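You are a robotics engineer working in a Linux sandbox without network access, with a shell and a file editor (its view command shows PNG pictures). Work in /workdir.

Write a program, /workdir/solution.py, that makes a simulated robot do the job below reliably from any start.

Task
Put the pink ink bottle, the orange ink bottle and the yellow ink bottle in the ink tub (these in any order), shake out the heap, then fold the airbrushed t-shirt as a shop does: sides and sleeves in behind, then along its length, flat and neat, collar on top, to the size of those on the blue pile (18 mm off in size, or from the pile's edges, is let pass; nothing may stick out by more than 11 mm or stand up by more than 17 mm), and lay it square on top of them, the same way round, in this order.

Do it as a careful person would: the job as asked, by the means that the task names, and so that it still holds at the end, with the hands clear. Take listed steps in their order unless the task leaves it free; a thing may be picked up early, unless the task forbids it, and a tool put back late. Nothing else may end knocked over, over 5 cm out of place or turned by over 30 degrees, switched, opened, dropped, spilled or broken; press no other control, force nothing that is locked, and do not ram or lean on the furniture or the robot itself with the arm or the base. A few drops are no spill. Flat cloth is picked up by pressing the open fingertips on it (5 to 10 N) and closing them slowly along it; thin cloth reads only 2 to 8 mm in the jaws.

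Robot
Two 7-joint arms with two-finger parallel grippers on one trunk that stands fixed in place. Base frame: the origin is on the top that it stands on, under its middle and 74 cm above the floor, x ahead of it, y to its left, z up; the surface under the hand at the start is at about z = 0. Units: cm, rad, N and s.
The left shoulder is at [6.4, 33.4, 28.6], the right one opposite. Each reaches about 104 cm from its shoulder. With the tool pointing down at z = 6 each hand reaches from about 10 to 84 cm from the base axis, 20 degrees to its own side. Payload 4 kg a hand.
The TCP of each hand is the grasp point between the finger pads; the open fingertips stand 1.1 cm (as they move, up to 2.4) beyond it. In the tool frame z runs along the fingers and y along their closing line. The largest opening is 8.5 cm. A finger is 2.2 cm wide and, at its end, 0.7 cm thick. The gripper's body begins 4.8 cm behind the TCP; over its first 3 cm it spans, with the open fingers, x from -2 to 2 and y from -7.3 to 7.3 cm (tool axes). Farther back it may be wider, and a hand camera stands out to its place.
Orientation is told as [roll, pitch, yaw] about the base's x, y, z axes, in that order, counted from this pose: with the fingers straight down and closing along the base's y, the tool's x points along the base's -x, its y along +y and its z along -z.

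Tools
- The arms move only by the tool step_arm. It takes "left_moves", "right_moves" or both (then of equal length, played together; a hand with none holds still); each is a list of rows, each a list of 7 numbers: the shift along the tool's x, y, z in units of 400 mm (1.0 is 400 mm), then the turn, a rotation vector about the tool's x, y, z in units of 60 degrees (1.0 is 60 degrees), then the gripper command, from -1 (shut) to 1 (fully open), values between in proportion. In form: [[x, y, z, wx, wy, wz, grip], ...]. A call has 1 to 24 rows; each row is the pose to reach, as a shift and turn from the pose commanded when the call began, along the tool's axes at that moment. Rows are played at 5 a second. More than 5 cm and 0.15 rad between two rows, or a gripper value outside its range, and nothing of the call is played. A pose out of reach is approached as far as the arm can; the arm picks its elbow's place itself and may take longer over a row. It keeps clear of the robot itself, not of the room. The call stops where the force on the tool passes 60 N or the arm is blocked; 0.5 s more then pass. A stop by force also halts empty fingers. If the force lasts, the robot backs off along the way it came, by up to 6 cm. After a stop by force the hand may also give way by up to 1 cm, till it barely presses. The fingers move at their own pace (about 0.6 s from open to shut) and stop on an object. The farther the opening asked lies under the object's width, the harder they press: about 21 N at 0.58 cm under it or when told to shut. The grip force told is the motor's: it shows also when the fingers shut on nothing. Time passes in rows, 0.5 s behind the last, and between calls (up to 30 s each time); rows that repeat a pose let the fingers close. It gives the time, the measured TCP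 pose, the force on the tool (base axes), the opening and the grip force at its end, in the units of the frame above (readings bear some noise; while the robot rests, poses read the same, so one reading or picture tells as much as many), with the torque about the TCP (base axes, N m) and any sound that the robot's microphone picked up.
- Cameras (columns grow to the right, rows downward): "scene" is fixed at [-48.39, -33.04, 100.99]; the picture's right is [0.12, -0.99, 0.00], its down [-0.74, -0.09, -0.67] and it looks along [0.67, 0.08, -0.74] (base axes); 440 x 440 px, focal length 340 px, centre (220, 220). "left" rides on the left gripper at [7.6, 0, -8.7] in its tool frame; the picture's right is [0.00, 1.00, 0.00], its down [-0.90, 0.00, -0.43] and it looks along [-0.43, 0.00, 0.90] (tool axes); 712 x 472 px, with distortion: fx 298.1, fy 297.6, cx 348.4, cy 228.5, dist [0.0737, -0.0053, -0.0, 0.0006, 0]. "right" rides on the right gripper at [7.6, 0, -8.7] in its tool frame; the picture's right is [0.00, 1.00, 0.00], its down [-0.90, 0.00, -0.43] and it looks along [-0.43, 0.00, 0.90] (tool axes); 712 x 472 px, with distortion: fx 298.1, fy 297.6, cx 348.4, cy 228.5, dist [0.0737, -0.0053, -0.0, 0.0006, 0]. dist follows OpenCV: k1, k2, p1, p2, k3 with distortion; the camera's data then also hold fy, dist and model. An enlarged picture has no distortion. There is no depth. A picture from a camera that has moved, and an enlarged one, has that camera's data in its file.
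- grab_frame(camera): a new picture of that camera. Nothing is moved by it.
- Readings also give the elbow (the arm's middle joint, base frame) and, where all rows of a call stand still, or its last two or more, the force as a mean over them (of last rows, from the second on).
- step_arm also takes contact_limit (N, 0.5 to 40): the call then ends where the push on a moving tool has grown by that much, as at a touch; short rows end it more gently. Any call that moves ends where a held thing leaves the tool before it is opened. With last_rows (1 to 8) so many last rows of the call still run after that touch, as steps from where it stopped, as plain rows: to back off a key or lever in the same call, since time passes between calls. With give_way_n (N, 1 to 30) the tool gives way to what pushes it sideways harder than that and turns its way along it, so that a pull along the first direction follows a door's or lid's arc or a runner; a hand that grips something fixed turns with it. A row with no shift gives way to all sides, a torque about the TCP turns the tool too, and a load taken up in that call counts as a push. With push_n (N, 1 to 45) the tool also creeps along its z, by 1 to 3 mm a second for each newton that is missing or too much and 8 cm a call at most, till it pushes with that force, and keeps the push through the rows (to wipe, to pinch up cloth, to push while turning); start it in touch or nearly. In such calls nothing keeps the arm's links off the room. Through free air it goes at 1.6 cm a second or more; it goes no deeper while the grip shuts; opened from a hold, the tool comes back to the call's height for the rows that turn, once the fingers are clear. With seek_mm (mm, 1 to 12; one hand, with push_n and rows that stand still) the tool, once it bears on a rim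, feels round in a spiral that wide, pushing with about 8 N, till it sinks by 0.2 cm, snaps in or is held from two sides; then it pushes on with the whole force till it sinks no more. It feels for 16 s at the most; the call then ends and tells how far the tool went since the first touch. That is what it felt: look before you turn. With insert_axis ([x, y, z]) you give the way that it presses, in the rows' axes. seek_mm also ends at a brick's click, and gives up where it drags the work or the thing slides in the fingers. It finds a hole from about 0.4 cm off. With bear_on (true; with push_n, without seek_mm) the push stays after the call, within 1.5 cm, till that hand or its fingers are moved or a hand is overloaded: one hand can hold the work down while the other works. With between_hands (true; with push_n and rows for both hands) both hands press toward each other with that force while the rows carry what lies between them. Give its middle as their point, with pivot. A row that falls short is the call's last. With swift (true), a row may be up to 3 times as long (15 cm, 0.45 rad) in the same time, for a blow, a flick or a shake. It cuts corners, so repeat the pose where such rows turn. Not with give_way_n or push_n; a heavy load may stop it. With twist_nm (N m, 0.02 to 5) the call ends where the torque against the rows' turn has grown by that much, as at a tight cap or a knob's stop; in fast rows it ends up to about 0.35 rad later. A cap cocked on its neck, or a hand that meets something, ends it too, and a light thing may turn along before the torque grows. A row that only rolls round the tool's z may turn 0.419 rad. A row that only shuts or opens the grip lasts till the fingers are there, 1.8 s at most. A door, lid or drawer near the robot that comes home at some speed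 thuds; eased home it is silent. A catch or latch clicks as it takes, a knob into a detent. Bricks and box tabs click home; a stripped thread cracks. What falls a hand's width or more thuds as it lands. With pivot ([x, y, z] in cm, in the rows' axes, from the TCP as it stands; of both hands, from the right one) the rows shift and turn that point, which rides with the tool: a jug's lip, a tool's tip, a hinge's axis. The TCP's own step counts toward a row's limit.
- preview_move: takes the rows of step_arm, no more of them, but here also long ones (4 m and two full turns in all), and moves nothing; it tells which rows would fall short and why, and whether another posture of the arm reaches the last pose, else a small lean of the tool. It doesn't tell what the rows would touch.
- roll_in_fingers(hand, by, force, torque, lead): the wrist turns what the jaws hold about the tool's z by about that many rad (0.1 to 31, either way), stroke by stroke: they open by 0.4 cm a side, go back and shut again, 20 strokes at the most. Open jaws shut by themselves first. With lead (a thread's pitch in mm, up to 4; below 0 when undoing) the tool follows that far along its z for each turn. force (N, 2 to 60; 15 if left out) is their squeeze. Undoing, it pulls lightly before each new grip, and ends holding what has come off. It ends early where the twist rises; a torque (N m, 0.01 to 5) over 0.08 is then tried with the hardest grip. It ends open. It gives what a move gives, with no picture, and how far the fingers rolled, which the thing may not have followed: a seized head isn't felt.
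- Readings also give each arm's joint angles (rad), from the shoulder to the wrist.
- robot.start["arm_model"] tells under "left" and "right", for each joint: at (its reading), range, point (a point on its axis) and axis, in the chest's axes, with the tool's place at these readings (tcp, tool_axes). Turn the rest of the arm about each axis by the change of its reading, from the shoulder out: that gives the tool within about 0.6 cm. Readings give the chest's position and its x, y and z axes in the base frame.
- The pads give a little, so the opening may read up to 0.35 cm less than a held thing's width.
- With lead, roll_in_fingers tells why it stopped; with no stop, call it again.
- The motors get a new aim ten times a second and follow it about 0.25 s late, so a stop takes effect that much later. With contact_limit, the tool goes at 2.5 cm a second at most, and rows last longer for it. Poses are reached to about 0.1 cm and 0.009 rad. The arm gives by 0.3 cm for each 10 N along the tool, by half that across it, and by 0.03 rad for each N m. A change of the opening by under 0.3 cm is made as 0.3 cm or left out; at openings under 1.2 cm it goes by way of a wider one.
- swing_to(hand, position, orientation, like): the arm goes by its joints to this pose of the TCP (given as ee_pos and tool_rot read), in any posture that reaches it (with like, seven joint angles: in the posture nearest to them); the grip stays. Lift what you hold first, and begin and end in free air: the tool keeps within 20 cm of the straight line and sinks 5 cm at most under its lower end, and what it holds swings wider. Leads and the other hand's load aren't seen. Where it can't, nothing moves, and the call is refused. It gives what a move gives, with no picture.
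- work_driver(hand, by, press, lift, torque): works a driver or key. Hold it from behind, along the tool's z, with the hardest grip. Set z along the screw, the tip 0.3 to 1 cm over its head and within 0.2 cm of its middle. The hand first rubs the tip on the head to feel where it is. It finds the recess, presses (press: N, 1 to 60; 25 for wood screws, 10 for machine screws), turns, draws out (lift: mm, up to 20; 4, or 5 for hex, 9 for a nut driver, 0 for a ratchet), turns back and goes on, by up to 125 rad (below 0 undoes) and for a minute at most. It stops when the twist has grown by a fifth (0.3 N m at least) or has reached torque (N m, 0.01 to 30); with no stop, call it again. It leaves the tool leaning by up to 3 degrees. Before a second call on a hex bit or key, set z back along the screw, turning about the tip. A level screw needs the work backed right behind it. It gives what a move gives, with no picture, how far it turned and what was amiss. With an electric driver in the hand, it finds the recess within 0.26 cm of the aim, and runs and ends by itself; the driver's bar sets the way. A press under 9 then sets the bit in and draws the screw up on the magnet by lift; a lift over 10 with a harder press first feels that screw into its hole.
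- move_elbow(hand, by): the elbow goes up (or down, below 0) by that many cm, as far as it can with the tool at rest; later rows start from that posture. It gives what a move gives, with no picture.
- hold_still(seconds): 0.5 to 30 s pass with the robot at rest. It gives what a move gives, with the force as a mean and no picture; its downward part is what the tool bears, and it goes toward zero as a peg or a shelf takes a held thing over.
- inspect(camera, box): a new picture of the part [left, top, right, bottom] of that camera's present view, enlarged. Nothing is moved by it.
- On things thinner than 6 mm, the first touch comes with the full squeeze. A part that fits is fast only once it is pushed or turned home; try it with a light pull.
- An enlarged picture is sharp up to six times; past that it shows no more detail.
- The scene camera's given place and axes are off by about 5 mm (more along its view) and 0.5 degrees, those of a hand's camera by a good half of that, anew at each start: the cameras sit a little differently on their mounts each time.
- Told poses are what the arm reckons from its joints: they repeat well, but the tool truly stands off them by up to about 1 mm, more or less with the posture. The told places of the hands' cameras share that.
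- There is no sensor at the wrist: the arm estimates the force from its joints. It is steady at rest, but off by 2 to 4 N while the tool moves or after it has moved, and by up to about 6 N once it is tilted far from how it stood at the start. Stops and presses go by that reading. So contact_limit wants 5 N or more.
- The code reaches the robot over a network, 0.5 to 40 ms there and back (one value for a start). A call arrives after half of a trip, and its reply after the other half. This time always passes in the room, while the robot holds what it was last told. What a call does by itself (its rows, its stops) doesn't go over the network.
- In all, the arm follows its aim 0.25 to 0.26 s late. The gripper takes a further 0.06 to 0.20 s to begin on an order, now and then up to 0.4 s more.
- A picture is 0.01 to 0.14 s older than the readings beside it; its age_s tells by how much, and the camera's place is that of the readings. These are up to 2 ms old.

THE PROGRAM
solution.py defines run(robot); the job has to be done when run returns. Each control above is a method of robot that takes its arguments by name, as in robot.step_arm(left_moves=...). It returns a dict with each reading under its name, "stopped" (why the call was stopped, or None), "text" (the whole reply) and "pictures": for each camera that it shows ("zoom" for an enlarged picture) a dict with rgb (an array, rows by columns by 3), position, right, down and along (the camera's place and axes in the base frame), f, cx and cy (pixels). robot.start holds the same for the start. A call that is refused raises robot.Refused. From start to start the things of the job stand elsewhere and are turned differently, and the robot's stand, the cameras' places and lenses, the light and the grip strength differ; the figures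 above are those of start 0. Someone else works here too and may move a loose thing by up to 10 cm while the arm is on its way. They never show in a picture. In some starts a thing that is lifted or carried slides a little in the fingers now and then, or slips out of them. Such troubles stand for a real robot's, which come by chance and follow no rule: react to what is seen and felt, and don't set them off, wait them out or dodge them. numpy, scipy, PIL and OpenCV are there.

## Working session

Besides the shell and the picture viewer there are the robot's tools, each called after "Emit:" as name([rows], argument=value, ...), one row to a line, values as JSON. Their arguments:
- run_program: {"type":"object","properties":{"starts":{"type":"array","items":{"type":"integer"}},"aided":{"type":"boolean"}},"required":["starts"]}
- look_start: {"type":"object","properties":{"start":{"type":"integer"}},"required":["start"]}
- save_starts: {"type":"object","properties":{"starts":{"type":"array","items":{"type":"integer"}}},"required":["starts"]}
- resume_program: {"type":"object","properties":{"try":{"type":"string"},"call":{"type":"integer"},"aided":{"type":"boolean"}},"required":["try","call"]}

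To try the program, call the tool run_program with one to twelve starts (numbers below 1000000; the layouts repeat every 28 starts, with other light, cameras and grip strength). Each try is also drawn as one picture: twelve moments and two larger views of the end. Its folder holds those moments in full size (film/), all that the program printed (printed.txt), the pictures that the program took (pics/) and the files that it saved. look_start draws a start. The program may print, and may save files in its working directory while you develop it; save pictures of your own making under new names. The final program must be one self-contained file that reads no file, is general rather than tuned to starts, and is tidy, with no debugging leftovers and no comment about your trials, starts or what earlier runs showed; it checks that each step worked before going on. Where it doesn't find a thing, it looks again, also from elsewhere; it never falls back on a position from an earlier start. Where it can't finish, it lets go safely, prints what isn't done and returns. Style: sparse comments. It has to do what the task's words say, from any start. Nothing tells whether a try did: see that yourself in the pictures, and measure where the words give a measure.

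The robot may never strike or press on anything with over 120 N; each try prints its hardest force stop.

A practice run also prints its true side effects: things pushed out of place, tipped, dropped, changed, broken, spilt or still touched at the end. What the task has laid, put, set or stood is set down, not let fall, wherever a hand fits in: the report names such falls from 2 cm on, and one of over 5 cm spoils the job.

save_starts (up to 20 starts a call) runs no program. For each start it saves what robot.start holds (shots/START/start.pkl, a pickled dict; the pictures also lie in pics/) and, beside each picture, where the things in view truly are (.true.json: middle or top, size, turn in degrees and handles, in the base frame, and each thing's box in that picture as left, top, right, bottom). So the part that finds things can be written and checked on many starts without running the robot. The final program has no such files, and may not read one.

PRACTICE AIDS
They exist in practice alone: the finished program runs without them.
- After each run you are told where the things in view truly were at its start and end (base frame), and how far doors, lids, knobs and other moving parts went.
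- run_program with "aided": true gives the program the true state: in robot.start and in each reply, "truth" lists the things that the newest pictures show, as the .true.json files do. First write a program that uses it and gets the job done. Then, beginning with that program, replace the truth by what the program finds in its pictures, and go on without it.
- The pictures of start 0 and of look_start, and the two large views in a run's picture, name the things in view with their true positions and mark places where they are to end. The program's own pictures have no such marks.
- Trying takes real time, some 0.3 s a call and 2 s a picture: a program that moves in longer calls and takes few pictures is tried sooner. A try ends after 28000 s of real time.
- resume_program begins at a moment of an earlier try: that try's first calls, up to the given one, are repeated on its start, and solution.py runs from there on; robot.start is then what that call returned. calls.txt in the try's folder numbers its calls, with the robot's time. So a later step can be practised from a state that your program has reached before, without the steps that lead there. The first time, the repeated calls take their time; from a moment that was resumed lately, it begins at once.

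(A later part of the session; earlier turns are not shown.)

```bash
cd /workdir; cat src/p1*.py src/p2*.py
```

```text
"""Tidy the ink bottles away, shake out the t-shirt, fold it and lay it on the pile.

Lengths are in cm, angles in rad, all in the base frame. A hand's state is the vector
[x, y, z, yaw, lean x, lean y, opening]: yaw is where the camera side faces, lean is
the tilt of the fingers from straight down.
"""
import itertools

import cv2
import numpy as np
from scipy import ndimage, optimize, sparse, spatial
from scipy.sparse.csgraph import dijkstra
from scipy.spatial.transform import Rotation

HANDS = ('left', 'right')
OTHER = {'left': 'right', 'right': 'left'}
SHOULDER = {'left': np.array([6., 33., 28.58]), 'right': np.array([6., -33., 28.58])}
JOINT_SIGN = {'left': np.array([-1, 1, 1, 1, 1, 1, 1]), 'right': np.array([1, 1, -1, 1, -1, 1, -1])}
JOINT_RANGE = np.array([3., 2.17, 3., 2.53, 3., 2.04, 3.])
UPPER_ARM, FOREARM, WRIST_TO_TCP = 42.08, 31.43, 30.95
UPRIGHT = 12.5  # an elbow that stands nearer than this to straight over its shoulder swivels freely
OPEN = 8.5
CAMERA_AT = np.array([7.6, 0., -8.7])
CAMERA_AXES = np.array([[0., 1., 0.], [-.903, 0., -.43], [-.43, 0., .903]])
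MAST = np.array([[-.5 - .266 * (z - 12), 0., z, 2.8] for z in range(12, 80, 5)] + [[-14., 0., 88., 11.]])


class Failed(Exception):
    """A step that cannot be completed."""


class GiveUp(Exception):
    """The job cannot be finished."""


class Missed(Failed):
    """A step that left the shirt much as it was, and can be tried again after a look."""


class Slipped(Failed):
    """A hand has lost what it held."""


# ---------------------------------------------------------------- geometry

def norm(v):
    return np.linalg.norm(v, axis=-1)


def unit(v):
    v = np.asarray(v, float)
    return v / (norm(v)[..., None] + 1e-9)


def wrap(a):
    return (a + np.pi) % (2 * np.pi) - np.pi


def heading(a):
    return np.stack([np.cos(a), np.sin(a)], -1)


def angle(v):
    v = np.asarray(v)
    return np.arctan2(v[..., 1], v[..., 0])


def perp(v):
    v = np.asarray(v)
    return np.stack([-v[..., 1], v[..., 0]], -1)


def at_height(xy, z):
    xy = np.asarray(xy, float)[..., :2]
    return np.concatenate([xy, np.broadcast_to(z, xy.shape[:-1])[..., None]], -1)


def product(*ranges):
    return np.stack(np.meshgrid(*ranges, indexing='ij'), -1).reshape(-1, len(ranges)).astype(float)


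def to_world(frame, local):
    """Points given in a frame [x, y, angle], in the base frame."""
    frame, local = np.asarray(frame, float), np.asarray(local, float)
    e = heading(frame[..., 2])
    return frame[..., :2] + local[..., :1] * e + local[..., 1:2] * perp(e)


def to_local(frame, points):
    frame = np.asarray(frame, float)
    e, d = heading(frame[..., 2]), np.asarray(points, float)[..., :2] - frame[..., :2]
    return np.stack([(d * e).sum(-1), (d * perp(e)).sum(-1)], -1)


def shifted(frame, local, turn=0.):
    """The frame whose origin is a point of this frame, turned that much further."""
    return at_height(to_world(frame, local), np.asarray(frame)[..., 2] + turn)


def rot(x, y, z):
    v = np.stack(np.broadcast_arrays(x, y, z), -1).astype(float)
    return Rotation.from_rotvec(v.reshape(-1, 3)).as_matrix().reshape(v.shape[:-1] + (3, 3))


def state(xy, z, yaw, lean=(0., 0.), opening=OPEN):
    xy, lean = np.asarray(xy, float), np.asarray(lean, float)
    return np.stack(np.broadcast_arrays(xy[..., 0], xy[..., 1], z, yaw, lean[..., 0], lean[..., 1], opening),
                    -1).astype(float)


def changed(s, shift=(0., 0., 0.), z=None, opening=None):
    s = np.array(s, float)
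    s[..., :len(shift)] += shift
    if z is not None:
        s[..., 2] = z
    if opening is not None:
        s[..., 6] = opening
    return s


def tool_axes(s):
    return rot(s[..., 5], -s[..., 4], 0) @ rot(0, 0, s[..., 3]) * [1, -1, -1]


def azimuth(hand, xy):
    return angle(np.asarray(xy)[..., :2] - SHOULDER[hand][:2])


def tip_length(opening):
    """How far the fingertips stand beyond the TCP."""
    return 2.4 - 1.3 * (np.maximum(np.asarray(opening) - 1., 0) / 7.5) ** 2.15


def tips_of(s):
    """The place on the bench under the shut fingertips."""
    return s[..., :2] + tip_length(0.) * np.sinc(norm(s[..., 4:6]) / np.pi)[..., None] * s[..., 4:6]


# ---------------------------------------------------------------- the arms and the room

HAND_BALLS = np.array([  # x, y, share of the opening added to y, z, radius (tool frame)
    [0, 0, 0, -31, 6.], [0, 0, 0, -24, 4.9], [0, 0, 0, -18, 4.7], [0, 0, 0, -12, 4.2], [0, 0, 0, -8.5, 3.6],
    [5.5, 3, 0, -17, 2.4], [5.5, -3, 0, -17, 2.4], [7.4, 0, 0, -10, 2.8],
    [0, 3.6, .18, -7, 2.2], [0, -3.6, -.18, -7, 2.2], [0, 1.3, .5, -3, 1.4], [0, -1.3, -.5, -3, 1.4],
    [0, .4, .5, .3, 1.], [0, -.4, -.5, .3, 1.]])
BALL_RADII = np.r_[7.5, 7., 7., 7., 7.8, 6., 5.5, 5.5, HAND_BALLS[:, 4]]


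def arm_balls(hand, s, elbow):
    """The centres of the balls that fill the arm."""
    shoulder, axes = SHOULDER[hand], tool_axes(s)
    wrist = s[..., :3] - WRIST_TO_TCP * axes[..., 2]
    local = np.stack(np.broadcast_arrays(HAND_BALLS[:, 0], HAND_BALLS[:, 1] + HAND_BALLS[:, 2] * s[..., 6:],
                                         HAND_BALLS[:, 3]), -1)
    return np.concatenate([
        shoulder + (elbow - shoulder)[..., None, :] * np.linspace(0, 1, 5)[:, None],
        elbow[..., None, :] + (wrist - elbow)[..., None, :] * np.array([.25, .5, .75])[:, None],
        s[..., None, :3] + local @ np.swapaxes(axes, -1, -2)], -2)


def posture(hand, s):
    """The joint angles and balls of the arm with its elbow up, and the slack to its limits."""
    axes = tool_axes(s)
    v = s[..., :3] - WRIST_TO_TCP * axes[..., 2] - SHOULDER[hand]
    reach, q1 = norm(v), angle(v)
    q4 = np.arccos(np.clip((reach ** 2 - UPPER_ARM ** 2 - FOREARM ** 2) / (2 * UPPER_ARM * FOREARM), -1, 1))
    q2 = np.arctan2(norm(v[..., :2]), v[..., 2]) - np.arctan2(FOREARM * np.sin(q4), UPPER_ARM + FOREARM * np.cos(q4))
    m = rot(0, -q2 - q4, 0) @ rot(0, 0, -q1) @ axes
    side = np.where(m[..., 0, 2] < 0, -1, 1)
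    q5, q6 = angle(side[..., None] * m[..., :2, 2]), side * np.arccos(np.clip(m[..., 2, 2], -1, 1))
    q7 = np.arctan2(-side * m[..., 2, 1], side * m[..., 2, 0])
    elbow = SHOULDER[hand] + UPPER_ARM * at_height(heading(q1) * np.sin(q2)[..., None], np.cos(q2))
    twist = np.where(np.abs(q6) < .5, np.abs(wrap(q5 + q7)) + .3, np.abs(q7))
    joints = np.min([2.7 - np.abs(q1), 2.1 - q2, 2. - np.abs(q6), 2.85 - twist, 3.3 - np.abs(s[..., 3] - q1)], 0)
    slack = np.min([1.5 * (72.8 - reach), 1.5 * (reach - 25.), norm(v[..., :2]) - 12., 25 * joints], 0)
    return np.stack([q1, q2, 0 * q1, q4, q5, q6, q7], -1) * JOINT_SIGN[hand], arm_balls(hand, s, elbow), slack


def follow(hand, joints, rows):
    """The balls and the slack along the rows, for an arm that moves its joints as little as it can."""
    q, elbows, slack = np.array(joints) * JOINT_SIGN[hand], [], []
    for place, goal in zip(rows[:, :3] - SHOULDER[hand], tool_axes(rows) * [-1, -1, 1]):
        for share in (1 / 4, 1 / 3, 1 / 2, 1.):
            axes, points, spins = np.eye(3), [np.zeros(3)], []
            for i, length in enumerate((0, 0, UPPER_ARM, 0, FOREARM, 0, WRIST_TO_TCP)):
                c, s = np.cos(q[i]), np.sin(q[i])
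                spins.append(axes[:, 2 - i % 2])
                axes = axes @ ([[c, 0, s], [0, 1, 0], [-s, 0, c]] if i % 2 else [[c, -s, 0], [s, c, 0], [0, 0, 1]])
                points.append(points[-1] + length * axes[:, 2])
            jacobian = np.hstack([np.cross(spins, points[-1] - points[:-1]) / 100, spins]).T
            turn = goal @ axes.T
            error = np.r_[(place - points[-1]) / 100, (turn - turn.T)[[2, 0, 1], [1, 2, 0]] / 2]
            q = q + share * jacobian.T @ np.linalg.solve(jacobian @ jacobian.T + 1e-5 * np.eye(6), error)
        elbows.append(SHOULDER[hand] + points[3])
        slack.append(25 * (JOINT_RANGE - np.abs(q)).min())
    return arm_balls(hand, rows, np.array(elbows)), np.array(slack)


def arm_gap(balls, other):
    gap = norm(balls[..., :, None, :] - other[..., None, :, :]) - BALL_RADII[:, None] - BALL_RADII
    return gap.min((-1, -2)) - 2.5


class Block:
    """An upright prism on the bench: a rectangle with rounded corners, and a height."""

    def __init__(self, frame, size, height, radius=0.):
        self.frame, self.size = np.array(frame, float), np.array(size, float)
        self.height, self.radius = height, radius

    @property
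    def xy(self):
        return self.frame[:2]

    def distance(self, xy):
        d = np.abs(to_local(self.frame, xy)) - self.size / 2
        return norm(np.maximum(d, 0)) + np.minimum(d.max(-1), 0) - self.radius

    def corners(self):
        return to_world(self.frame, np.array([[1, 1], [-1, 1], [-1, -1], [1, -1]]) * (self.size / 2 + self.radius))

    def rim(self):
        """Points all round it, in its own frame."""
        points = product(*(np.linspace(-half, half, 2 + int(half / 3)) for half in self.size / 2))
        return points[(np.abs(points) > self.size / 2 - .1).any(1)]

    def at(self, frame):
        return Block(frame, self.size, self.height, self.radius)


class Lump:
    """An upright prism round some points of the bench."""
    NORMALS = heading(np.arange(16) * np.pi / 8)

    def __init__(self, points, height):
        self.xy, self.reach, self.height = points.mean(0), (points @ self.NORMALS.T).max(0), height

    def distance(self, xy):
        return (np.asarray(xy)[..., :2] @ self.NORMALS.T - self.reach).max(-1)


class Room:
    """The bench, the walls along it and whatever stands on it."""

    def __init__(self, bench, walls):
        self.bench, self.walls = bench, walls
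        self.things = {'mast': Block([-2, 0, 0], [12, 2], 12.5, 3.5)}
        for hand in HANDS:
            self.things[hand] = Block([*SHOULDER[hand][:2], 0], [0, 0], 28., 5.2)

    def wall_gap(self, xy):
        across = to_local(self.bench.frame, xy)[..., 1]
        return np.min([self.bench.size[1] / 2 - side * across for side in self.walls], 0)

    def free(self, xy, overhang=0., ignore=()):
        """How far a point on the bench is from everything that cloth should not lie on."""
        gaps = [thing.distance(xy) for name, thing in self.things.items() if name not in ignore]
        return np.min(gaps + [self.wall_gap(xy), overhang - self.bench.distance(xy)], 0)

    def clearance(self, hand, balls, ignore=()):
        """The gap between an arm and the room; near the bench and low things less of it is needed."""
        far, radii = balls[..., 3:, :], BALL_RADII[3:]
        elbow = balls[..., 4, :]
        swivel = .4 * np.maximum(UPRIGHT - norm(elbow[..., :2] - SHOULDER[hand][:2]), 0)
        gaps = [(self.wall_gap(far) - radii).min(-1) - .7, self.wall_gap(elbow) - BALL_RADII[4] - .7 - swivel,
                3 * (balls[..., :-4, 2] - BALL_RADII[:-4]).min(-1)]
        for name, thing in self.things.items():
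            if name not in ignore:
                side, above = thing.distance(far[..., 2:, :]), far[..., 2:, 2] - thing.height
                gap = (np.hypot(np.maximum(side, 0), np.maximum(above, 0)) - radii[2:]).min(-1)
                gaps.append(gap - 1. if thing.height > 12 else 2 * gap)
        up = unit(MAST[-2, :3] - MAST[0, :3])
        nearest = MAST[0, :3] + np.clip((far - MAST[0, :3]) @ up, 0, 70)[..., None] * up
        mast = np.minimum(norm(far - nearest) - MAST[0, 3], norm(far - MAST[-1, :3]) - MAST[-1, 3])
        gaps += [(mast - radii).min(-1) - 1.5, (norm(far - SHOULDER[OTHER[hand]]) - radii).min(-1) - 9.]
        return np.min(gaps, 0)

    def margin(self, hand, s, other=None, ignore=()):
        """The least of the arm's slack to its limits and its clearance from the room and the other arm's balls."""
        _, balls, slack = posture(hand, s)
        margin = np.minimum(slack, self.clearance(hand, balls, ignore))
        return margin if other is None else np.minimum(margin, arm_gap(balls, other))


def subdivide(keys, step=4.6, turn=.135):
    """Rows that lead through the key states of one or both hands, in step with each other."""
    keys = {hand: np.asarray(k, float) for hand, k in keys.items()}
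    counts = 1
    for k in keys.values():
        turns = Rotation.from_matrix(tool_axes(k[:-1] + .01 * np.diff(k, axis=0)) @ np.swapaxes(tool_axes(k[:-1]), 1, 2))
        needed = np.maximum(norm(np.diff(k[:, :3], axis=0)) / step, 100 * turns.magnitude() / turn)
        counts = np.maximum(counts, np.ceil(needed - 1e-6).astype(int))
    return {hand: np.concatenate([np.linspace(a, b, n + 1)[1:] for a, b, n in zip(k, k[1:], counts)])
            for hand, k in keys.items()}


def arc(hand, a, b, radius=None, n=7):
    """Key states from a to b that swing round the shoulder."""
    centre, t = SHOULDER[hand][:2], np.linspace(0, 1, n)
    az = np.linspace(azimuth(hand, a), azimuth(hand, b), n)
    r = np.linspace(norm(a[:2] - centre), norm(b[:2] - centre), n)
    if radius is not None:
        r += (radius - r) * np.minimum(1, 3 * np.minimum(t, 1 - t))
    keys = np.linspace(a, b, n)
    keys[:, :2] = centre + r[:, None] * heading(az)
    lean = np.linspace(to_local([0, 0, az[0]], a[4:6]), to_local([0, 0, az[-1]], b[4:6]), n)
    keys[:, 4:6] = lean[:, :1] * heading(az) + lean[:, 1:] * perp(heading(az))
    return keys


LEANS = product(np.arange(-.45, 1.55, .15), [-.5, -.25, 0., .25, .5])


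def fit_leans(room, hand, keys, fixed=(0,), other=None, ignore=(), wish=0.):
    """The keys with smooth leans, as near the wished ones as keeps the arm clear and in reach, and their cost."""
    keys = np.asarray(keys, float)
    out = heading(azimuth(hand, keys))[:, None]
    options = np.repeat(keys[:, None], len(LEANS), 1)
    wish = np.broadcast_to(wish, (len(keys), 2))[:, None]
    options[..., 4:6] = wish + LEANS[:, :1] * out + LEANS[:, 1:] * perp(out)
    options[..., :2] += tips_of(keys)[:, None] - tips_of(options)
    for i in fixed:
        options[i] = keys[i]
    margin = room.margin(hand, options, None if other is None else other[..., None, :, :], ignore)
    cost = norm(options[..., 4:6] - wish) ** 2 + .12 * np.maximum(5 - margin, 0) ** 2
    total, links = cost[0], []
    for i in range(1, len(keys)):
        length = max(norm(keys[i, :3] - keys[i - 1, :3]), 1.)
        step = total[:, None] + 40 / length * norm(options[i - 1, :, None, 4:6] - options[i, None, :, 4:6]) ** 2
        links.append(step.argmin(0))
        total = step.min(0) + cost[i]
    chosen = [total.argmin()]
    for link in links[::-1]:
        chosen.append(link[chosen[-1]])
    return options[np.arange(len(keys)), chosen[::-1]], total.min()


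# ---------------------------------------------------------------- pictures

INKS = {'pink': (175, 228), 'orange': (250, 295), 'yellow': (295, 328)}  # hue, degrees


class View:
    """A picture with its camera; colours are told relative to the green of the bench."""

    def __init__(self, picture, hand=None, bench_colour=None):
        self.rgb = np.asarray(picture['rgb'])
        self.position = np.array(picture['position'], float)
        self.axes = np.array([picture[k] for k in ('right', 'down', 'along')], float)
        self.focal = np.array([picture['f'], picture.get('fy') or picture['f']])
        self.centre = np.array([picture['cx'], picture['cy']])
        self.dist = np.zeros(5) if picture.get('dist') is None else np.array(picture['dist'], float)
        self.hand, self.post, self.hiders = hand, None, np.zeros((0, 4))
        smooth = cv2.GaussianBlur(self.rgb.astype(np.float32), (0, 0), .8)
        red, green, blue = np.moveaxis(smooth, -1, 0)
        clipped = (blue > 247) & (blue > green - 5) & (green > red + 30)
        blue[clipped] = np.maximum(blue, 1.85 * green - .85 * red)[clipped]
        log = np.log(smooth + 6)
        self.light = log.mean(-1)
        colour = np.stack([2 * log[..., 1] - log[..., 0] - log[..., 2], log[..., 2] - log[..., 0]], -1)
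        self.bench_colour = self._bench_colour(colour, bench_colour)
        self.green, self.blue = np.moveaxis(colour - self.bench_colour, -1, 0)

    def _bench_colour(self, colour, known):
        colour = colour[::3, ::3][self.light[::3, ::3] > 3.9]
        estimate = known
        if known is None:
            greenish = colour[(colour[:, 0] > .24) & (np.abs(colour[:, 1] - .08) < .28)]
            estimate = np.median(greenish, 0) if len(greenish) > 300 else np.array([.37, .08])
        for _ in range(3):
            near = colour[norm(colour - estimate) < .11]
            if len(near) > 800:
                estimate = np.median(near, 0)
        return estimate

    def pixel(self, points):
        d = (np.asarray(points, float) - self.position) @ self.axes.T
        xy = d[..., :2] / np.maximum(d[..., 2:], 1e-3)
        r2 = np.minimum((xy ** 2).sum(-1, keepdims=True), 4)
        xy = xy * (1 + self.dist[0] * r2 + self.dist[1] * r2 ** 2)
        return np.clip(xy * self.focal + self.centre, -9999, 9999)

    def ray(self, pixels):
        seen = (np.asarray(pixels, float) - self.centre) / self.focal
        xy = seen
        for _ in range(8):
            r2 = (xy ** 2).sum(-1, keepdims=True)
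            xy = seen / (1 + self.dist[0] * r2 + self.dist[1] * r2 ** 2)
        return unit(at_height(xy, 1.) @ self.axes)

    def ground(self, pixels, z=0.):
        ray = self.ray(pixels)
        return self.position[:2] + ray[..., :2] * (z - self.position[2]) / np.minimum(ray[..., 2:], -1e-3)

    def sample(self, layer, points):
        uv = self.pixel(points)
        return ndimage.map_coordinates(np.asarray(layer, np.float32), [uv[..., 1], uv[..., 0]], order=1)

    def sees(self, points):
        points = np.asarray(points, float)
        uv = self.pixel(points)
        seen = ((uv >= 1) & (uv <= np.array(self.rgb.shape[1::-1]) - 2)).all(-1)
        d = points[seen] - self.position
        clear = past_fingers(d @ self.axes.T) if self.hand else np.ones(len(d), bool)
        length, rays = norm(d), unit(d)
        for *centre, radius in self.hiders:
            offset = np.array(centre) - self.position
            along = rays @ offset
            nearest = np.clip(along, 0, length)
            clear &= offset @ offset - nearest * (2 * along - nearest) > radius ** 2
        seen[seen] = clear
        return seen

    def behind(self, block, xy):
        """Whether the block stands on these points of the bench or hides them."""
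        rise = np.linspace(0, block.height, 5 if block.height > 6 else 3) / self.position[2]
        return np.min([block.distance(xy + share * (self.position[:2] - xy)) for share in rise], 0) < .4

    def bench(self):
        return (np.abs(self.green) < .15) & (np.abs(self.blue) < .15)

    def shirt_blue(self):
        """From 0 on the bench to 1 on the shirts."""
        return np.clip((self.blue - .6 * self.green) / .42, 0, 1)

    def grey(self):
        return (np.abs(self.green + .35) < .19) & (np.abs(self.blue + .05) < .2)

    def inked(self, ink=None):
        """Where the picture is strongly pink, orange or yellow, or has one of these inks' hue."""
        green, blue = self.green + .35, self.blue + .09
        if ink is None:
            return (np.hypot(green, blue) > .55) & (blue < -.1) & (blue < -.8 * green)
        hue = np.degrees(np.arctan2(blue, green)) % 360
        return (np.hypot(green, blue) > .85) & (hue > INKS[ink][0]) & (hue < INKS[ink][1])

    def shirt(self):
        return np.maximum(self.shirt_blue(), self.inked())


def past_fingers(d):
    """Whether directions in a hand camera's axes pass the open gripper."""
    x, y = np.abs(d[..., 0]) / np.maximum(d[..., 2], 1e-3), d[..., 1] / np.maximum(d[..., 2], 1e-3)
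    return (d[..., 2] > 0) & ((y < .12) | ((x < .29) & (y < .55)) | ((x > .7) & (y < .36)))


class Grid:
    """A top-down raster of part of the bench."""

    def __init__(self, points, border, cell):
        points = np.asarray(points, float).reshape(-1, 2)
        self.origin, self.cell = points.min(0) - border, cell
        rows, columns = np.ceil((np.ptp(points, axis=0) + 2 * border) / cell).astype(int)
        self.xy = self.origin + cell * product(range(rows), range(columns)).reshape(rows, columns, 2)

    def sample(self, layer, xy, outside=0.):
        index = (np.asarray(xy, float)[..., :2] - self.origin) / self.cell
        flat = index.reshape(-1, 2).T
        return ndimage.map_coordinates(np.asarray(layer, np.float32), flat, order=1, cval=outside).reshape(index.shape[:-1])

    def disc(self, radius):
        size = 2 * int(round(radius / self.cell)) + 1
        return cv2.getStructuringElement(cv2.MORPH_ELLIPSE, (size, size))

    def opened(self, mask, radius):
        return cv2.morphologyEx(mask.astype(np.uint8), cv2.MORPH_OPEN, self.disc(radius)) > 0

    def closed(self, mask, radius):
        return cv2.morphologyEx(mask.astype(np.uint8), cv2.MORPH_CLOSE, self.disc(radius)) > 0

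    def parts(self, mask, least):
        """The connected parts of at least that area, largest first."""
        labels, _ = ndimage.label(mask)
        areas = np.bincount(labels.ravel())[1:] * self.cell ** 2
        return [labels == i + 1 for i in np.argsort(-areas) if areas[i] >= least]

    def area(self, mask):
        return mask.sum() * self.cell ** 2

    def outline(self, mask):
        contours, _ = cv2.findContours(mask.astype(np.uint8), cv2.RETR_EXTERNAL, cv2.CHAIN_APPROX_NONE)
        return self.origin + self.cell * max(contours, key=len)[:, 0, ::-1]

    def depth(self, mask):
        """Signed distance from the mask's edge, positive inside."""
        return self.cell * (ndimage.distance_transform_edt(mask) - ndimage.distance_transform_edt(~mask) + .5 - mask)


class Mosaic:
    """Views laid over a grid at height z; steep and near views count most, and blocks hide what is behind them."""

    def __init__(self, grid, views, z=0., blocks=()):
        points = at_height(grid.xy, z)
        self.parts, total = [], np.zeros(points.shape[:2])
        for view in views:
            seen = view.sees(points)
            for block in blocks:
                near = seen & (block.distance(grid.xy) < 1 + block.height * norm(view.position - points) / view.position[2])
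                seen[near] = ~view.behind(block, grid.xy[near])
            d = view.position - points[seen]
            weight = (view.focal[0] / 5 / norm(d) * (d[:, 2] / norm(d)) ** 2) ** 4
            self.parts.append((view, seen, view.pixel(points[seen]).T[::-1], weight))
            total[seen] += weight
        self.seen, self.total = total > 0, np.maximum(total, 1e-12)

    def __call__(self, layer_of):
        merged = np.zeros_like(self.total)
        for view, seen, pixels, weight in self.parts:
            merged[seen] += weight * ndimage.map_coordinates(np.asarray(layer_of(view), np.float32), pixels, order=1)
        return merged / self.total


def block_round(points, height):
    """The smallest rectangle round the points, its first axis the longer one."""
    centre, size, turn = cv2.minAreaRect(np.asarray(points, np.float32))
    if size[0] < size[1]:
        size, turn = size[::-1], turn + 90
    return Block([*centre, np.radians(turn)], size, height)


def find_bench(views):
    """The bench's top, and the long sides of it that may have a wall (a wall shades the top beside it)."""
    grid = Grid([[-110, -130], [130, 130]], 0, .5)
    parts = grid.parts(grid.opened(Mosaic(grid, views)(View.bench) > .5, 1.5), 300)
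    if not parts:
        raise Failed('the bench is not in sight')
    bench = block_round(np.concatenate([grid.outline(part) for part in parts]), 0.)
    half, shade = bench.size / 2, {}
    for side in (-1, 1):
        along = np.arange(5 - half[0], half[0] - 5)
        rim, inner = (at_height(to_world(bench.frame, product(along, [side * (half[1] - inset)])), 0.) for inset in (2, 16))
        darker = []
        for view in views:
            good = np.all([view.sees(p) & (view.sample(view.bench(), p) > .5) for p in (rim, inner)], 0)
            darker.extend((view.sample(view.light, inner) - view.sample(view.light, rim))[good])
        shade[side] = np.median(darker) if len(darker) > 10 else 0.
        if any(side * to_local(bench.frame, view.position)[1] > half[1] + 2 for view in views):
            shade[side] = -1.
    return bench, [side for side in shade if shade[side] > shade[-side] - .05]



def fit_rectangle(grid, evidence, size, height, free_size=False):
    """The rectangle that best parts the evidence (1 thing, -1 not, 0 unseen), and how well it does."""
    def weights(distance):
        return np.where(distance < -2, .3, -np.tanh(distance / .25) * (distance < 2))

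    evidence, best = evidence.astype(np.float32), None
    patch = Grid([[0, 0]], grid.cell * np.ceil((norm(size) / 2 + 2) / grid.cell), grid.cell)
    for turn in np.arange(24) * np.pi / 24:
        kernel = weights(Block([0, 0, turn], size, 0).distance(patch.xy)).astype(np.float32)
        score = cv2.filter2D(evidence, -1, kernel, borderType=cv2.BORDER_CONSTANT)
        if best is None or score.max() > best[0]:
            best = score.max(), [*grid.xy.reshape(-1, 2)[score.argmax()], turn]
    near = Block(best[1], size, 0).distance(grid.xy) < 5
    xy, evidence = grid.xy[near], evidence[near]

    def block(p):
        return Block(best[1] + p[:3] * [1, 1, .1], size + (p[3:] if free_size else 0), height)

    def misfit(p):
        w = weights(block(p).distance(xy))
        return -(w @ evidence) / np.abs(w).sum()

    count = 5 if free_size else 3
    simplex = np.vstack([np.zeros(count), .6 * np.eye(count)])
    fit = optimize.minimize(misfit, simplex[0], method='Nelder-Mead',
                            options={'initial_simplex': simplex, 'xatol': .04, 'fatol': 1e-3})
    return block(fit.x), -fit.fun
```

```bash
cd /workdir; cat src/p3*.py
```

```text
# ---------------------------------------------------------------- moving and looking

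class Script(dict):
    """Rows of states for one or both hands, built up piece by piece."""

    def __init__(self, start):
        super().__init__({hand: np.zeros((0, 7)) for hand in start})
        self.last = {hand: np.array(s, float) for hand, s in start.items()}

    def to(self, keys, step=4.6, turn=.135):
        keys = {hand: np.vstack([self.last[hand], keys[hand]]) for hand in self}
        for hand, rows in subdivide(keys, step, turn).items():
            self[hand], self.last[hand] = np.vstack([self[hand], rows]), rows[-1]
        return self

    def by(self, shift=(0., 0., 0.), z=None, opening=None, step=4.6):
        return self.to({hand: changed(s, shift, z, opening) for hand, s in self.last.items()}, step)

    def wait(self, rows):
        for _ in range(rows):
            self.by()
        return self


class Rig:
    """The robot: keeps track of what each hand was told, and plans its moves through free air."""

    def __init__(self, robot):
        self.robot, self.reading = robot, dict(robot.start)
        self.aim, self.colours, self.room, self.posts = {}, {}, None, {}
        for hand in HANDS:
            self.aim[hand] = self.measured(hand)

    def measured(self, hand):
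        r = self.reading
        axes = Rotation.from_euler('xyz', r[hand + '_tool_rot']).as_matrix() * [-1, 1, -1]
        lean = unit(axes[:2, 2]) * np.arccos(np.clip(-axes[2, 2], -1, 1))
        yaw = angle((rot(-lean[1], lean[0], 0) @ axes)[:2, 0])
        position = np.array(r[hand + '_ee_pos'], float)
        if hand in self.aim:
            near, opening = self.aim[hand][3], self.aim[hand][6]
        else:
            near = azimuth(hand, position) - .8 * JOINT_SIGN[hand][6] * r[hand + '_joint angles'][6]
            opening = min(self.width(hand), OPEN)
        return state(position, position[2], near + wrap(yaw - near), lean, opening)

    def width(self, hand):
        return self.reading[hand + '_width']

    def force(self, hand):
        return np.array(self.reading[hand + '_force'], float)

    def call(self, tool, **arguments):
        reply = getattr(self.robot, tool)(**arguments)
        self.reading.update(reply)
        return reply

    def script(self, *hands):
        return Script({hand: self.aim[hand] for hand in hands})

    def balls(self, hand):
        return arm_balls(hand, self.aim[hand], np.array(self.reading[hand + '_elbow'], float))

    def play(self, rows, **options):
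        """Plays the hands' rows; returns why they were stopped, or None."""
        scale = 3 if options.get('swift') else 1
        while len(next(iter(rows.values()))):
            rows, moves = self.script(*rows).to(rows, 4.9 * scale, .145 * scale), {}
            for hand in rows:
                now, axes = rows[hand][:24], tool_axes(self.aim[hand])
                turn = Rotation.from_matrix(axes.T @ tool_axes(now)).as_rotvec()
                moves[hand + '_moves'] = np.hstack([(now[:, :3] - self.aim[hand][:3]) @ axes / 40, turn / (np.pi / 3),
                                                    np.clip(2 * now[:, 6:] / OPEN - 1, -1, 1)]).tolist()
            stopped = self.call('step_arm', **moves, **options)['stopped']
            for hand in rows:
                now = rows[hand][:24]
                self.aim[hand] = now[norm(now[:, :3] - self.reading[hand + '_ee_pos']).argmin() if stopped else -1].copy()
                error = self.measured(hand) - self.aim[hand]
                if stopped or 'push_n' in options or norm(error[:3]) > 1.2 or norm(error[3:6]) > .06:
                    self.aim[hand] += error
                elif self.aim[hand][2] > 8 and self.aim[hand][6] > 3:
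                    self.aim[hand] += .5 * error
            if stopped and 'left the tool' in stopped:
                raise Slipped(stopped)
            if stopped and 'arm was blocked' in stopped:
                self.lift_elbows(rows)
            if stopped:
                return stopped
            rows = {hand: r[24:] for hand, r in rows.items()}
        return None

    def lift_elbows(self, hands):
        for hand in hands:
            if posture(hand, self.aim[hand])[1][4, 2] > self.reading[hand + '_elbow'][2] + 4:
                self.call('move_elbow', hand=hand, by=25.)

    def margin(self, rows, ignore=(), alone=False, drift=False):
        """Row by row, the least margin of the moving hands, with their elbows up or drifting as they will."""
        arms = {hand: follow(hand, self.reading[hand + '_joint angles'], r) if drift else posture(hand, r)[1:]
                for hand, r in rows.items()}
        gaps = [np.minimum(slack, self.room.clearance(hand, balls, ignore)) for hand, (balls, slack) in arms.items()]
        if not alone:
            gaps.append(arm_gap(*(arms[hand][0] if hand in arms else self.balls(hand) for hand in HANDS)))
        return np.min(gaps, 0)

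    def astray(self, rows, ignore):
        """The rows at which an elbow would have drifted toward something."""
        astray = self.margin(rows, ignore, drift=True) < np.minimum(self.margin(rows, ignore), 3.) - 1.
        for hand, r in rows.items():
            elbows = posture(hand, r)[1][3:, 4]
            astray[3:] |= (norm(elbows[:, :2] - SHOULDER[hand][:2]) < UPRIGHT) & (self.room.wall_gap(elbows) < 20)
        return astray

    def skim(self, rows, ignore=()):
        """Plays rows along the bench for as long as the elbows keep clear."""
        total, done = len(next(iter(rows.values()))), 0
        while done < total:
            rest = {hand: r[done:done + 24] for hand, r in rows.items()}
            astray = self.astray(rest, ignore)
            count = max(astray.argmax() - 1, 3 * (done == 0)) if astray.any() else min(len(astray), 20)
            if count < 1:
                break
            stopped = self.play({hand: r[:count] for hand, r in rest.items()})
            if stopped:
                self.play(self.script(*rows).by((0, 0, 9), opening=OPEN))
                raise Failed(stopped)
            done += count

    def glide(self, rows, ignore=()):
        """Plays rows through free air, pausing to lift an elbow that would drift into something."""
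        while len(next(iter(rows.values()))):
            astray = self.astray(rows, ignore)
            count = len(astray)
            if astray.any():
                aloft = np.flatnonzero(np.min([r[:, 2] for r in rows.values()], 0) > 8)
                before = aloft[aloft < astray.argmax() - 1]
                count = 1 + (before[-1] if len(before) else astray.argmax() + 1)
            stopped = self.play({hand: r[:count] for hand, r in rows.items()})
            if stopped:
                raise Failed(stopped)
            rows = {hand: r[count:] for hand, r in rows.items()}
            if count < len(astray):
                for hand in rows:
                    self.settle(hand, 2.5)

    def settle(self, hand, allowed=5.):
        """Brings a wandering elbow back up."""
        joints, balls, _ = posture(hand, self.aim[hand])
        twisted = np.abs(joints - self.reading[hand + '_joint angles']).max() > 1.2 and abs(joints[5]) > .4
        if self.aim[hand][2] > 8 and (twisted or norm(balls[4] - self.reading[hand + '_elbow']) > allowed):
            self.swing(hand, self.aim[hand])

    def let_go(self, hand, low=3.5):
        """Lowers what the hand may still hold, opens it and takes it up."""
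        if self.aim[hand][6] < 1 and self.width(hand) > .15 and self.aim[hand][2] > low:
            try:
                self.play(self.script(hand).by(z=min(self.aim[hand][2], low + 11)))
                self.play(self.script(hand).by(z=low, step=.5), contact_limit=7)
            except Slipped:
                pass
        self.play(self.script(hand).by(opening=max(self.aim[hand][6], 5.)).wait(2)
                  .by(z=max(self.aim[hand][2], low + 12)).by(opening=OPEN))

    def unwind(self):
        """Rolls each hand until its camera faces away from its shoulder, the middle of the wrist's range."""
        keys = {}
        for hand in HANDS:
            keys[hand] = self.aim[hand].copy()
            keys[hand][3], keys[hand][6] = azimuth(hand, keys[hand]), OPEN
        self.play(self.script(*HANDS).to(keys))

    def way(self, hand, goal, other, floor=0., ignore=()):
        """The shortest way to a state that clears the room and the other arm's balls, and its margin."""
        start = self.aim[hand]
        ends = self.room.margin(hand, np.array([start, goal]), other, ignore)
        need, best = min(2.5, ends.min() - .2), None
        lowest = max(floor, min(start[2], goal[2]) + 3, 10.)
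        options = [[goal]] if min(start[2], goal[2]) >= max(floor, 10.) else []
        for radius in (None, 52., 62.):
            for z in (lowest, max(lowest, 20.), max(lowest, 30.), max(lowest, 42.)):
                a, b = changed(start, z=max(start[2], z)), changed(goal, z=max(goal[2], z))
                a[6] = goal[6] if start[6] > goal[6] > 3 else start[6]
                options.append(np.vstack([arc(hand, a, b, radius), goal]))
        for refit in (False, True):
            for keys in options[::3] if refit else options:
                if refit:
                    keys = fit_leans(self.room, hand, np.vstack([start, keys]), (0, -1), other, ignore)[0][1:]
                script = Script({hand: start}).to({hand: keys})
                margin = self.room.margin(hand, script[hand], other, ignore).min()
                score = 30 * min(margin - need, 0) - len(script[hand])
                if best is None or score > best[0]:
                    best = score, script, margin
            if best[2] >= need:
                break
        return best[1], best[2] - min(need, 0.)

    def travel(self, hand, goal, floor=0., ignore=(), sight=None, gap=1.):
        """Takes a hand to a state through free air; the other arm first makes room if it has to."""
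        script, margin = self.way(hand, goal, self.balls(OTHER[hand]), floor, ignore)
        if margin < gap or sight is not None:
            alone, free = self.way(hand, goal, None, floor, ignore)
            if self.make_room(OTHER[hand], (alone if free > margin + .5 else script)[hand], sight):
                script, margin = self.way(hand, goal, self.balls(OTHER[hand]), floor, ignore)
        if margin < -.5:
            raise Failed(f'the {hand} arm finds no clear way')
        self.glide(script, ignore)
        if norm(self.aim[hand][:3] - goal[:3]) > 1 and self.aim[hand][2] > 8:
            self.swing(hand, goal)
        if norm(self.aim[hand][:3] - goal[:3]) > 1:
            raise Failed(f'the {hand} arm did not get there')

    def swing(self, hand, goal):
        orientation = Rotation.from_matrix(tool_axes(goal) * [-1, 1, -1]).as_euler('xyz')
        try:
            self.call('swing_to', hand=hand, position=goal[:3].tolist(), orientation=orientation.tolist(),
                      like=posture(hand, goal)[0].tolist())
        except self.robot.Refused:
            return
        self.aim[hand] = self.measured(hand)

    def posts_of(self, hand):
        """Clear states high over the bench, to look from or to wait at."""
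        if hand not in self.posts:
            az, r, z, out, side, roll = product(np.arange(-2.4, 2.5, .2), [34, 43, 52, 61, 70, 79], [26, 38, 50, 62, 72],
                                                [.1, .4, .7, 1.], [-.4, 0, .4], [-1.6, -.8, 0, .8, 1.6]).T
            e = heading(az)
            posts = state(SHOULDER[hand][:2] + r[:, None] * e, z, az + roll, out[:, None] * e + side[:, None] * perp(e))
            posts = posts[self.room.bench.distance(posts) < 12]
            self.posts[hand] = posts[self.room.margin(hand, posts) > 4]
        return self.posts[hand]

    def effort(self, hand, states):
        d = states - self.aim[hand]
        return np.maximum(norm(d[..., :3]), 33 * norm(d[..., 3:6]))

    def make_room(self, hand, rows, sight=None):
        """Moves an idle hand off the other arm's rows and its lines of sight; says whether it had to."""
        busy = posture(OTHER[hand], rows[np.linspace(0, len(rows) - 1, min(len(rows), 14)).astype(int)])[1]

        def room_left(balls):
            gap = np.min([arm_gap(balls, b) for b in busy], 0)
            if sight is not None:
                gap = np.minimum(gap, (norm(balls[..., 3:, None, :] - sight) - BALL_RADII[3:, None]).min((-1, -2)))
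            return gap

        if room_left(self.balls(hand)) > 3:
            return False
        posts = self.posts_of(hand)
        posts = posts[np.abs(posts[:, 3] - azimuth(hand, posts)) < .1][::2]
        score = np.minimum(room_left(posture(hand, posts)[1]), 12) - .03 * self.effort(hand, posts)
        for goal in posts[np.argsort(-score)[:40:4]]:
            script, margin = self.way(hand, changed(goal, opening=OPEN * (self.aim[hand][6] > 1)), self.balls(OTHER[hand]))
            if margin > 0:
                self.glide(script)
                self.settle(hand)
                return True
        return False

    def view(self, camera, picture=None):
        picture = picture or self.call('grab_frame', camera=camera)['pictures'][camera]
        view = View(picture, camera if camera in HANDS else None, self.colours.get(camera))
        self.colours[camera] = view.bench_colour
        hiders = [MAST, [[-2, 0, 6, 8.5]]]
        for hand in HANDS:
            balls = np.column_stack([self.balls(hand), BALL_RADII])
            hiders += [balls[:5] if hand == camera else balls, [[*SHOULDER[hand][:2], z, 5.8] for z in range(2, 27, 6)]]
        view.hiders, view.post = np.concatenate(hiders), np.copy(self.aim.get(camera))
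        return view

    def sight(self, hand, posts, points):
        """How well each point is seen from each post: 0 if hidden, more if near and from above."""
        axes = tool_axes(posts)
        eye = posts[:, :3] + axes @ CAMERA_AT
        d = points - eye[:, None]
        local = d @ (axes @ CAMERA_AXES.T)
        x, y = (local[..., i] / np.maximum(local[..., 2], 1e-3) for i in (0, 1))
        seen = (local[..., 2] > 0) & (np.abs(x) < 1.) & (y > -.68) & ((y < .09) | ((np.abs(x) < .25) & (y < .48)))
        length = norm(d)
        for foot, radius in [(SHOULDER[h][:2], 8.) for h in HANDS] + [(np.array([-2., 0.]), 5.)]:
            t = np.clip(((foot - eye[:, None, :2]) * d[..., :2]).sum(-1) / (norm(d[..., :2]) ** 2 + 1e-6), 0, 1)
            nearest = eye[:, None] + t[..., None] * d
            seen &= (norm(nearest[..., :2] - foot) > radius) | (t > .97)
        return seen * (d[..., 2] / length) ** 2 * (50 / length) ** .5

    def look(self, points, hands=HANDS, avoid=(), apart=8.):
        """Goes where the points are best seen from, and returns the view."""
        options = []
        for hand in hands:
            posts = self.posts_of(hand)
            sight = self.sight(hand, posts, points)
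            score = (sight > 0).mean(1) * 2 + sight.mean(1) - .0012 * self.effort(hand, posts)
            for place in avoid:
                score -= apart / 40 * (norm(posts[:, :3] - place[:3]) < apart)
            options += [(score[i], hand, posts[i]) for i in np.argsort(-score)[:12:3]]
        for _, hand, post in sorted(options, key=lambda option: -option[0]):
            eye = post[:3] + tool_axes(post) @ CAMERA_AT
            some = points[np.linspace(0, len(points) - 1, min(len(points), 12)).astype(int)]
            try:
                self.travel(hand, post, sight=np.linspace(eye, some, 8).reshape(-1, 3))
            except Failed:
                continue
            return self.view(hand)
        raise Failed('no place to look from')

    def survey(self, views, thorough):
        """Adds views from both hands until every part of the bench has been seen about that well."""
        half = self.room.bench.size / 2
        spots = at_height(to_world(self.room.bench.frame, product(np.linspace(-half[0] - 3, half[0] + 3, 24),
                                                                 np.linspace(2 - half[1], half[1] - 2, 11))), 0.)
        spots = spots[self.room.free(spots, 9) > 1]
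        known = np.zeros(len(spots))
        for _ in range(5):
            options = []
            for hand in HANDS:
                posts = self.posts_of(hand)[::3]
                gain = np.maximum(np.minimum(self.sight(hand, posts, spots), thorough) - known, 0).mean(1)
                gain -= .0002 * self.effort(hand, posts)
                options += [(gain[i], hand, posts[i]) for i in np.argsort(-gain)[:9:3]]
            for gain, hand, post in sorted(options, key=lambda option: -option[0]):
                if gain < .012:
                    return
                try:
                    self.travel(hand, post)
                except Failed:
                    continue
                views.append(self.view(hand))
                known = np.maximum(known, self.sight(hand, post[None], spots)[0] * views[-1].sees(spots))
                break
```

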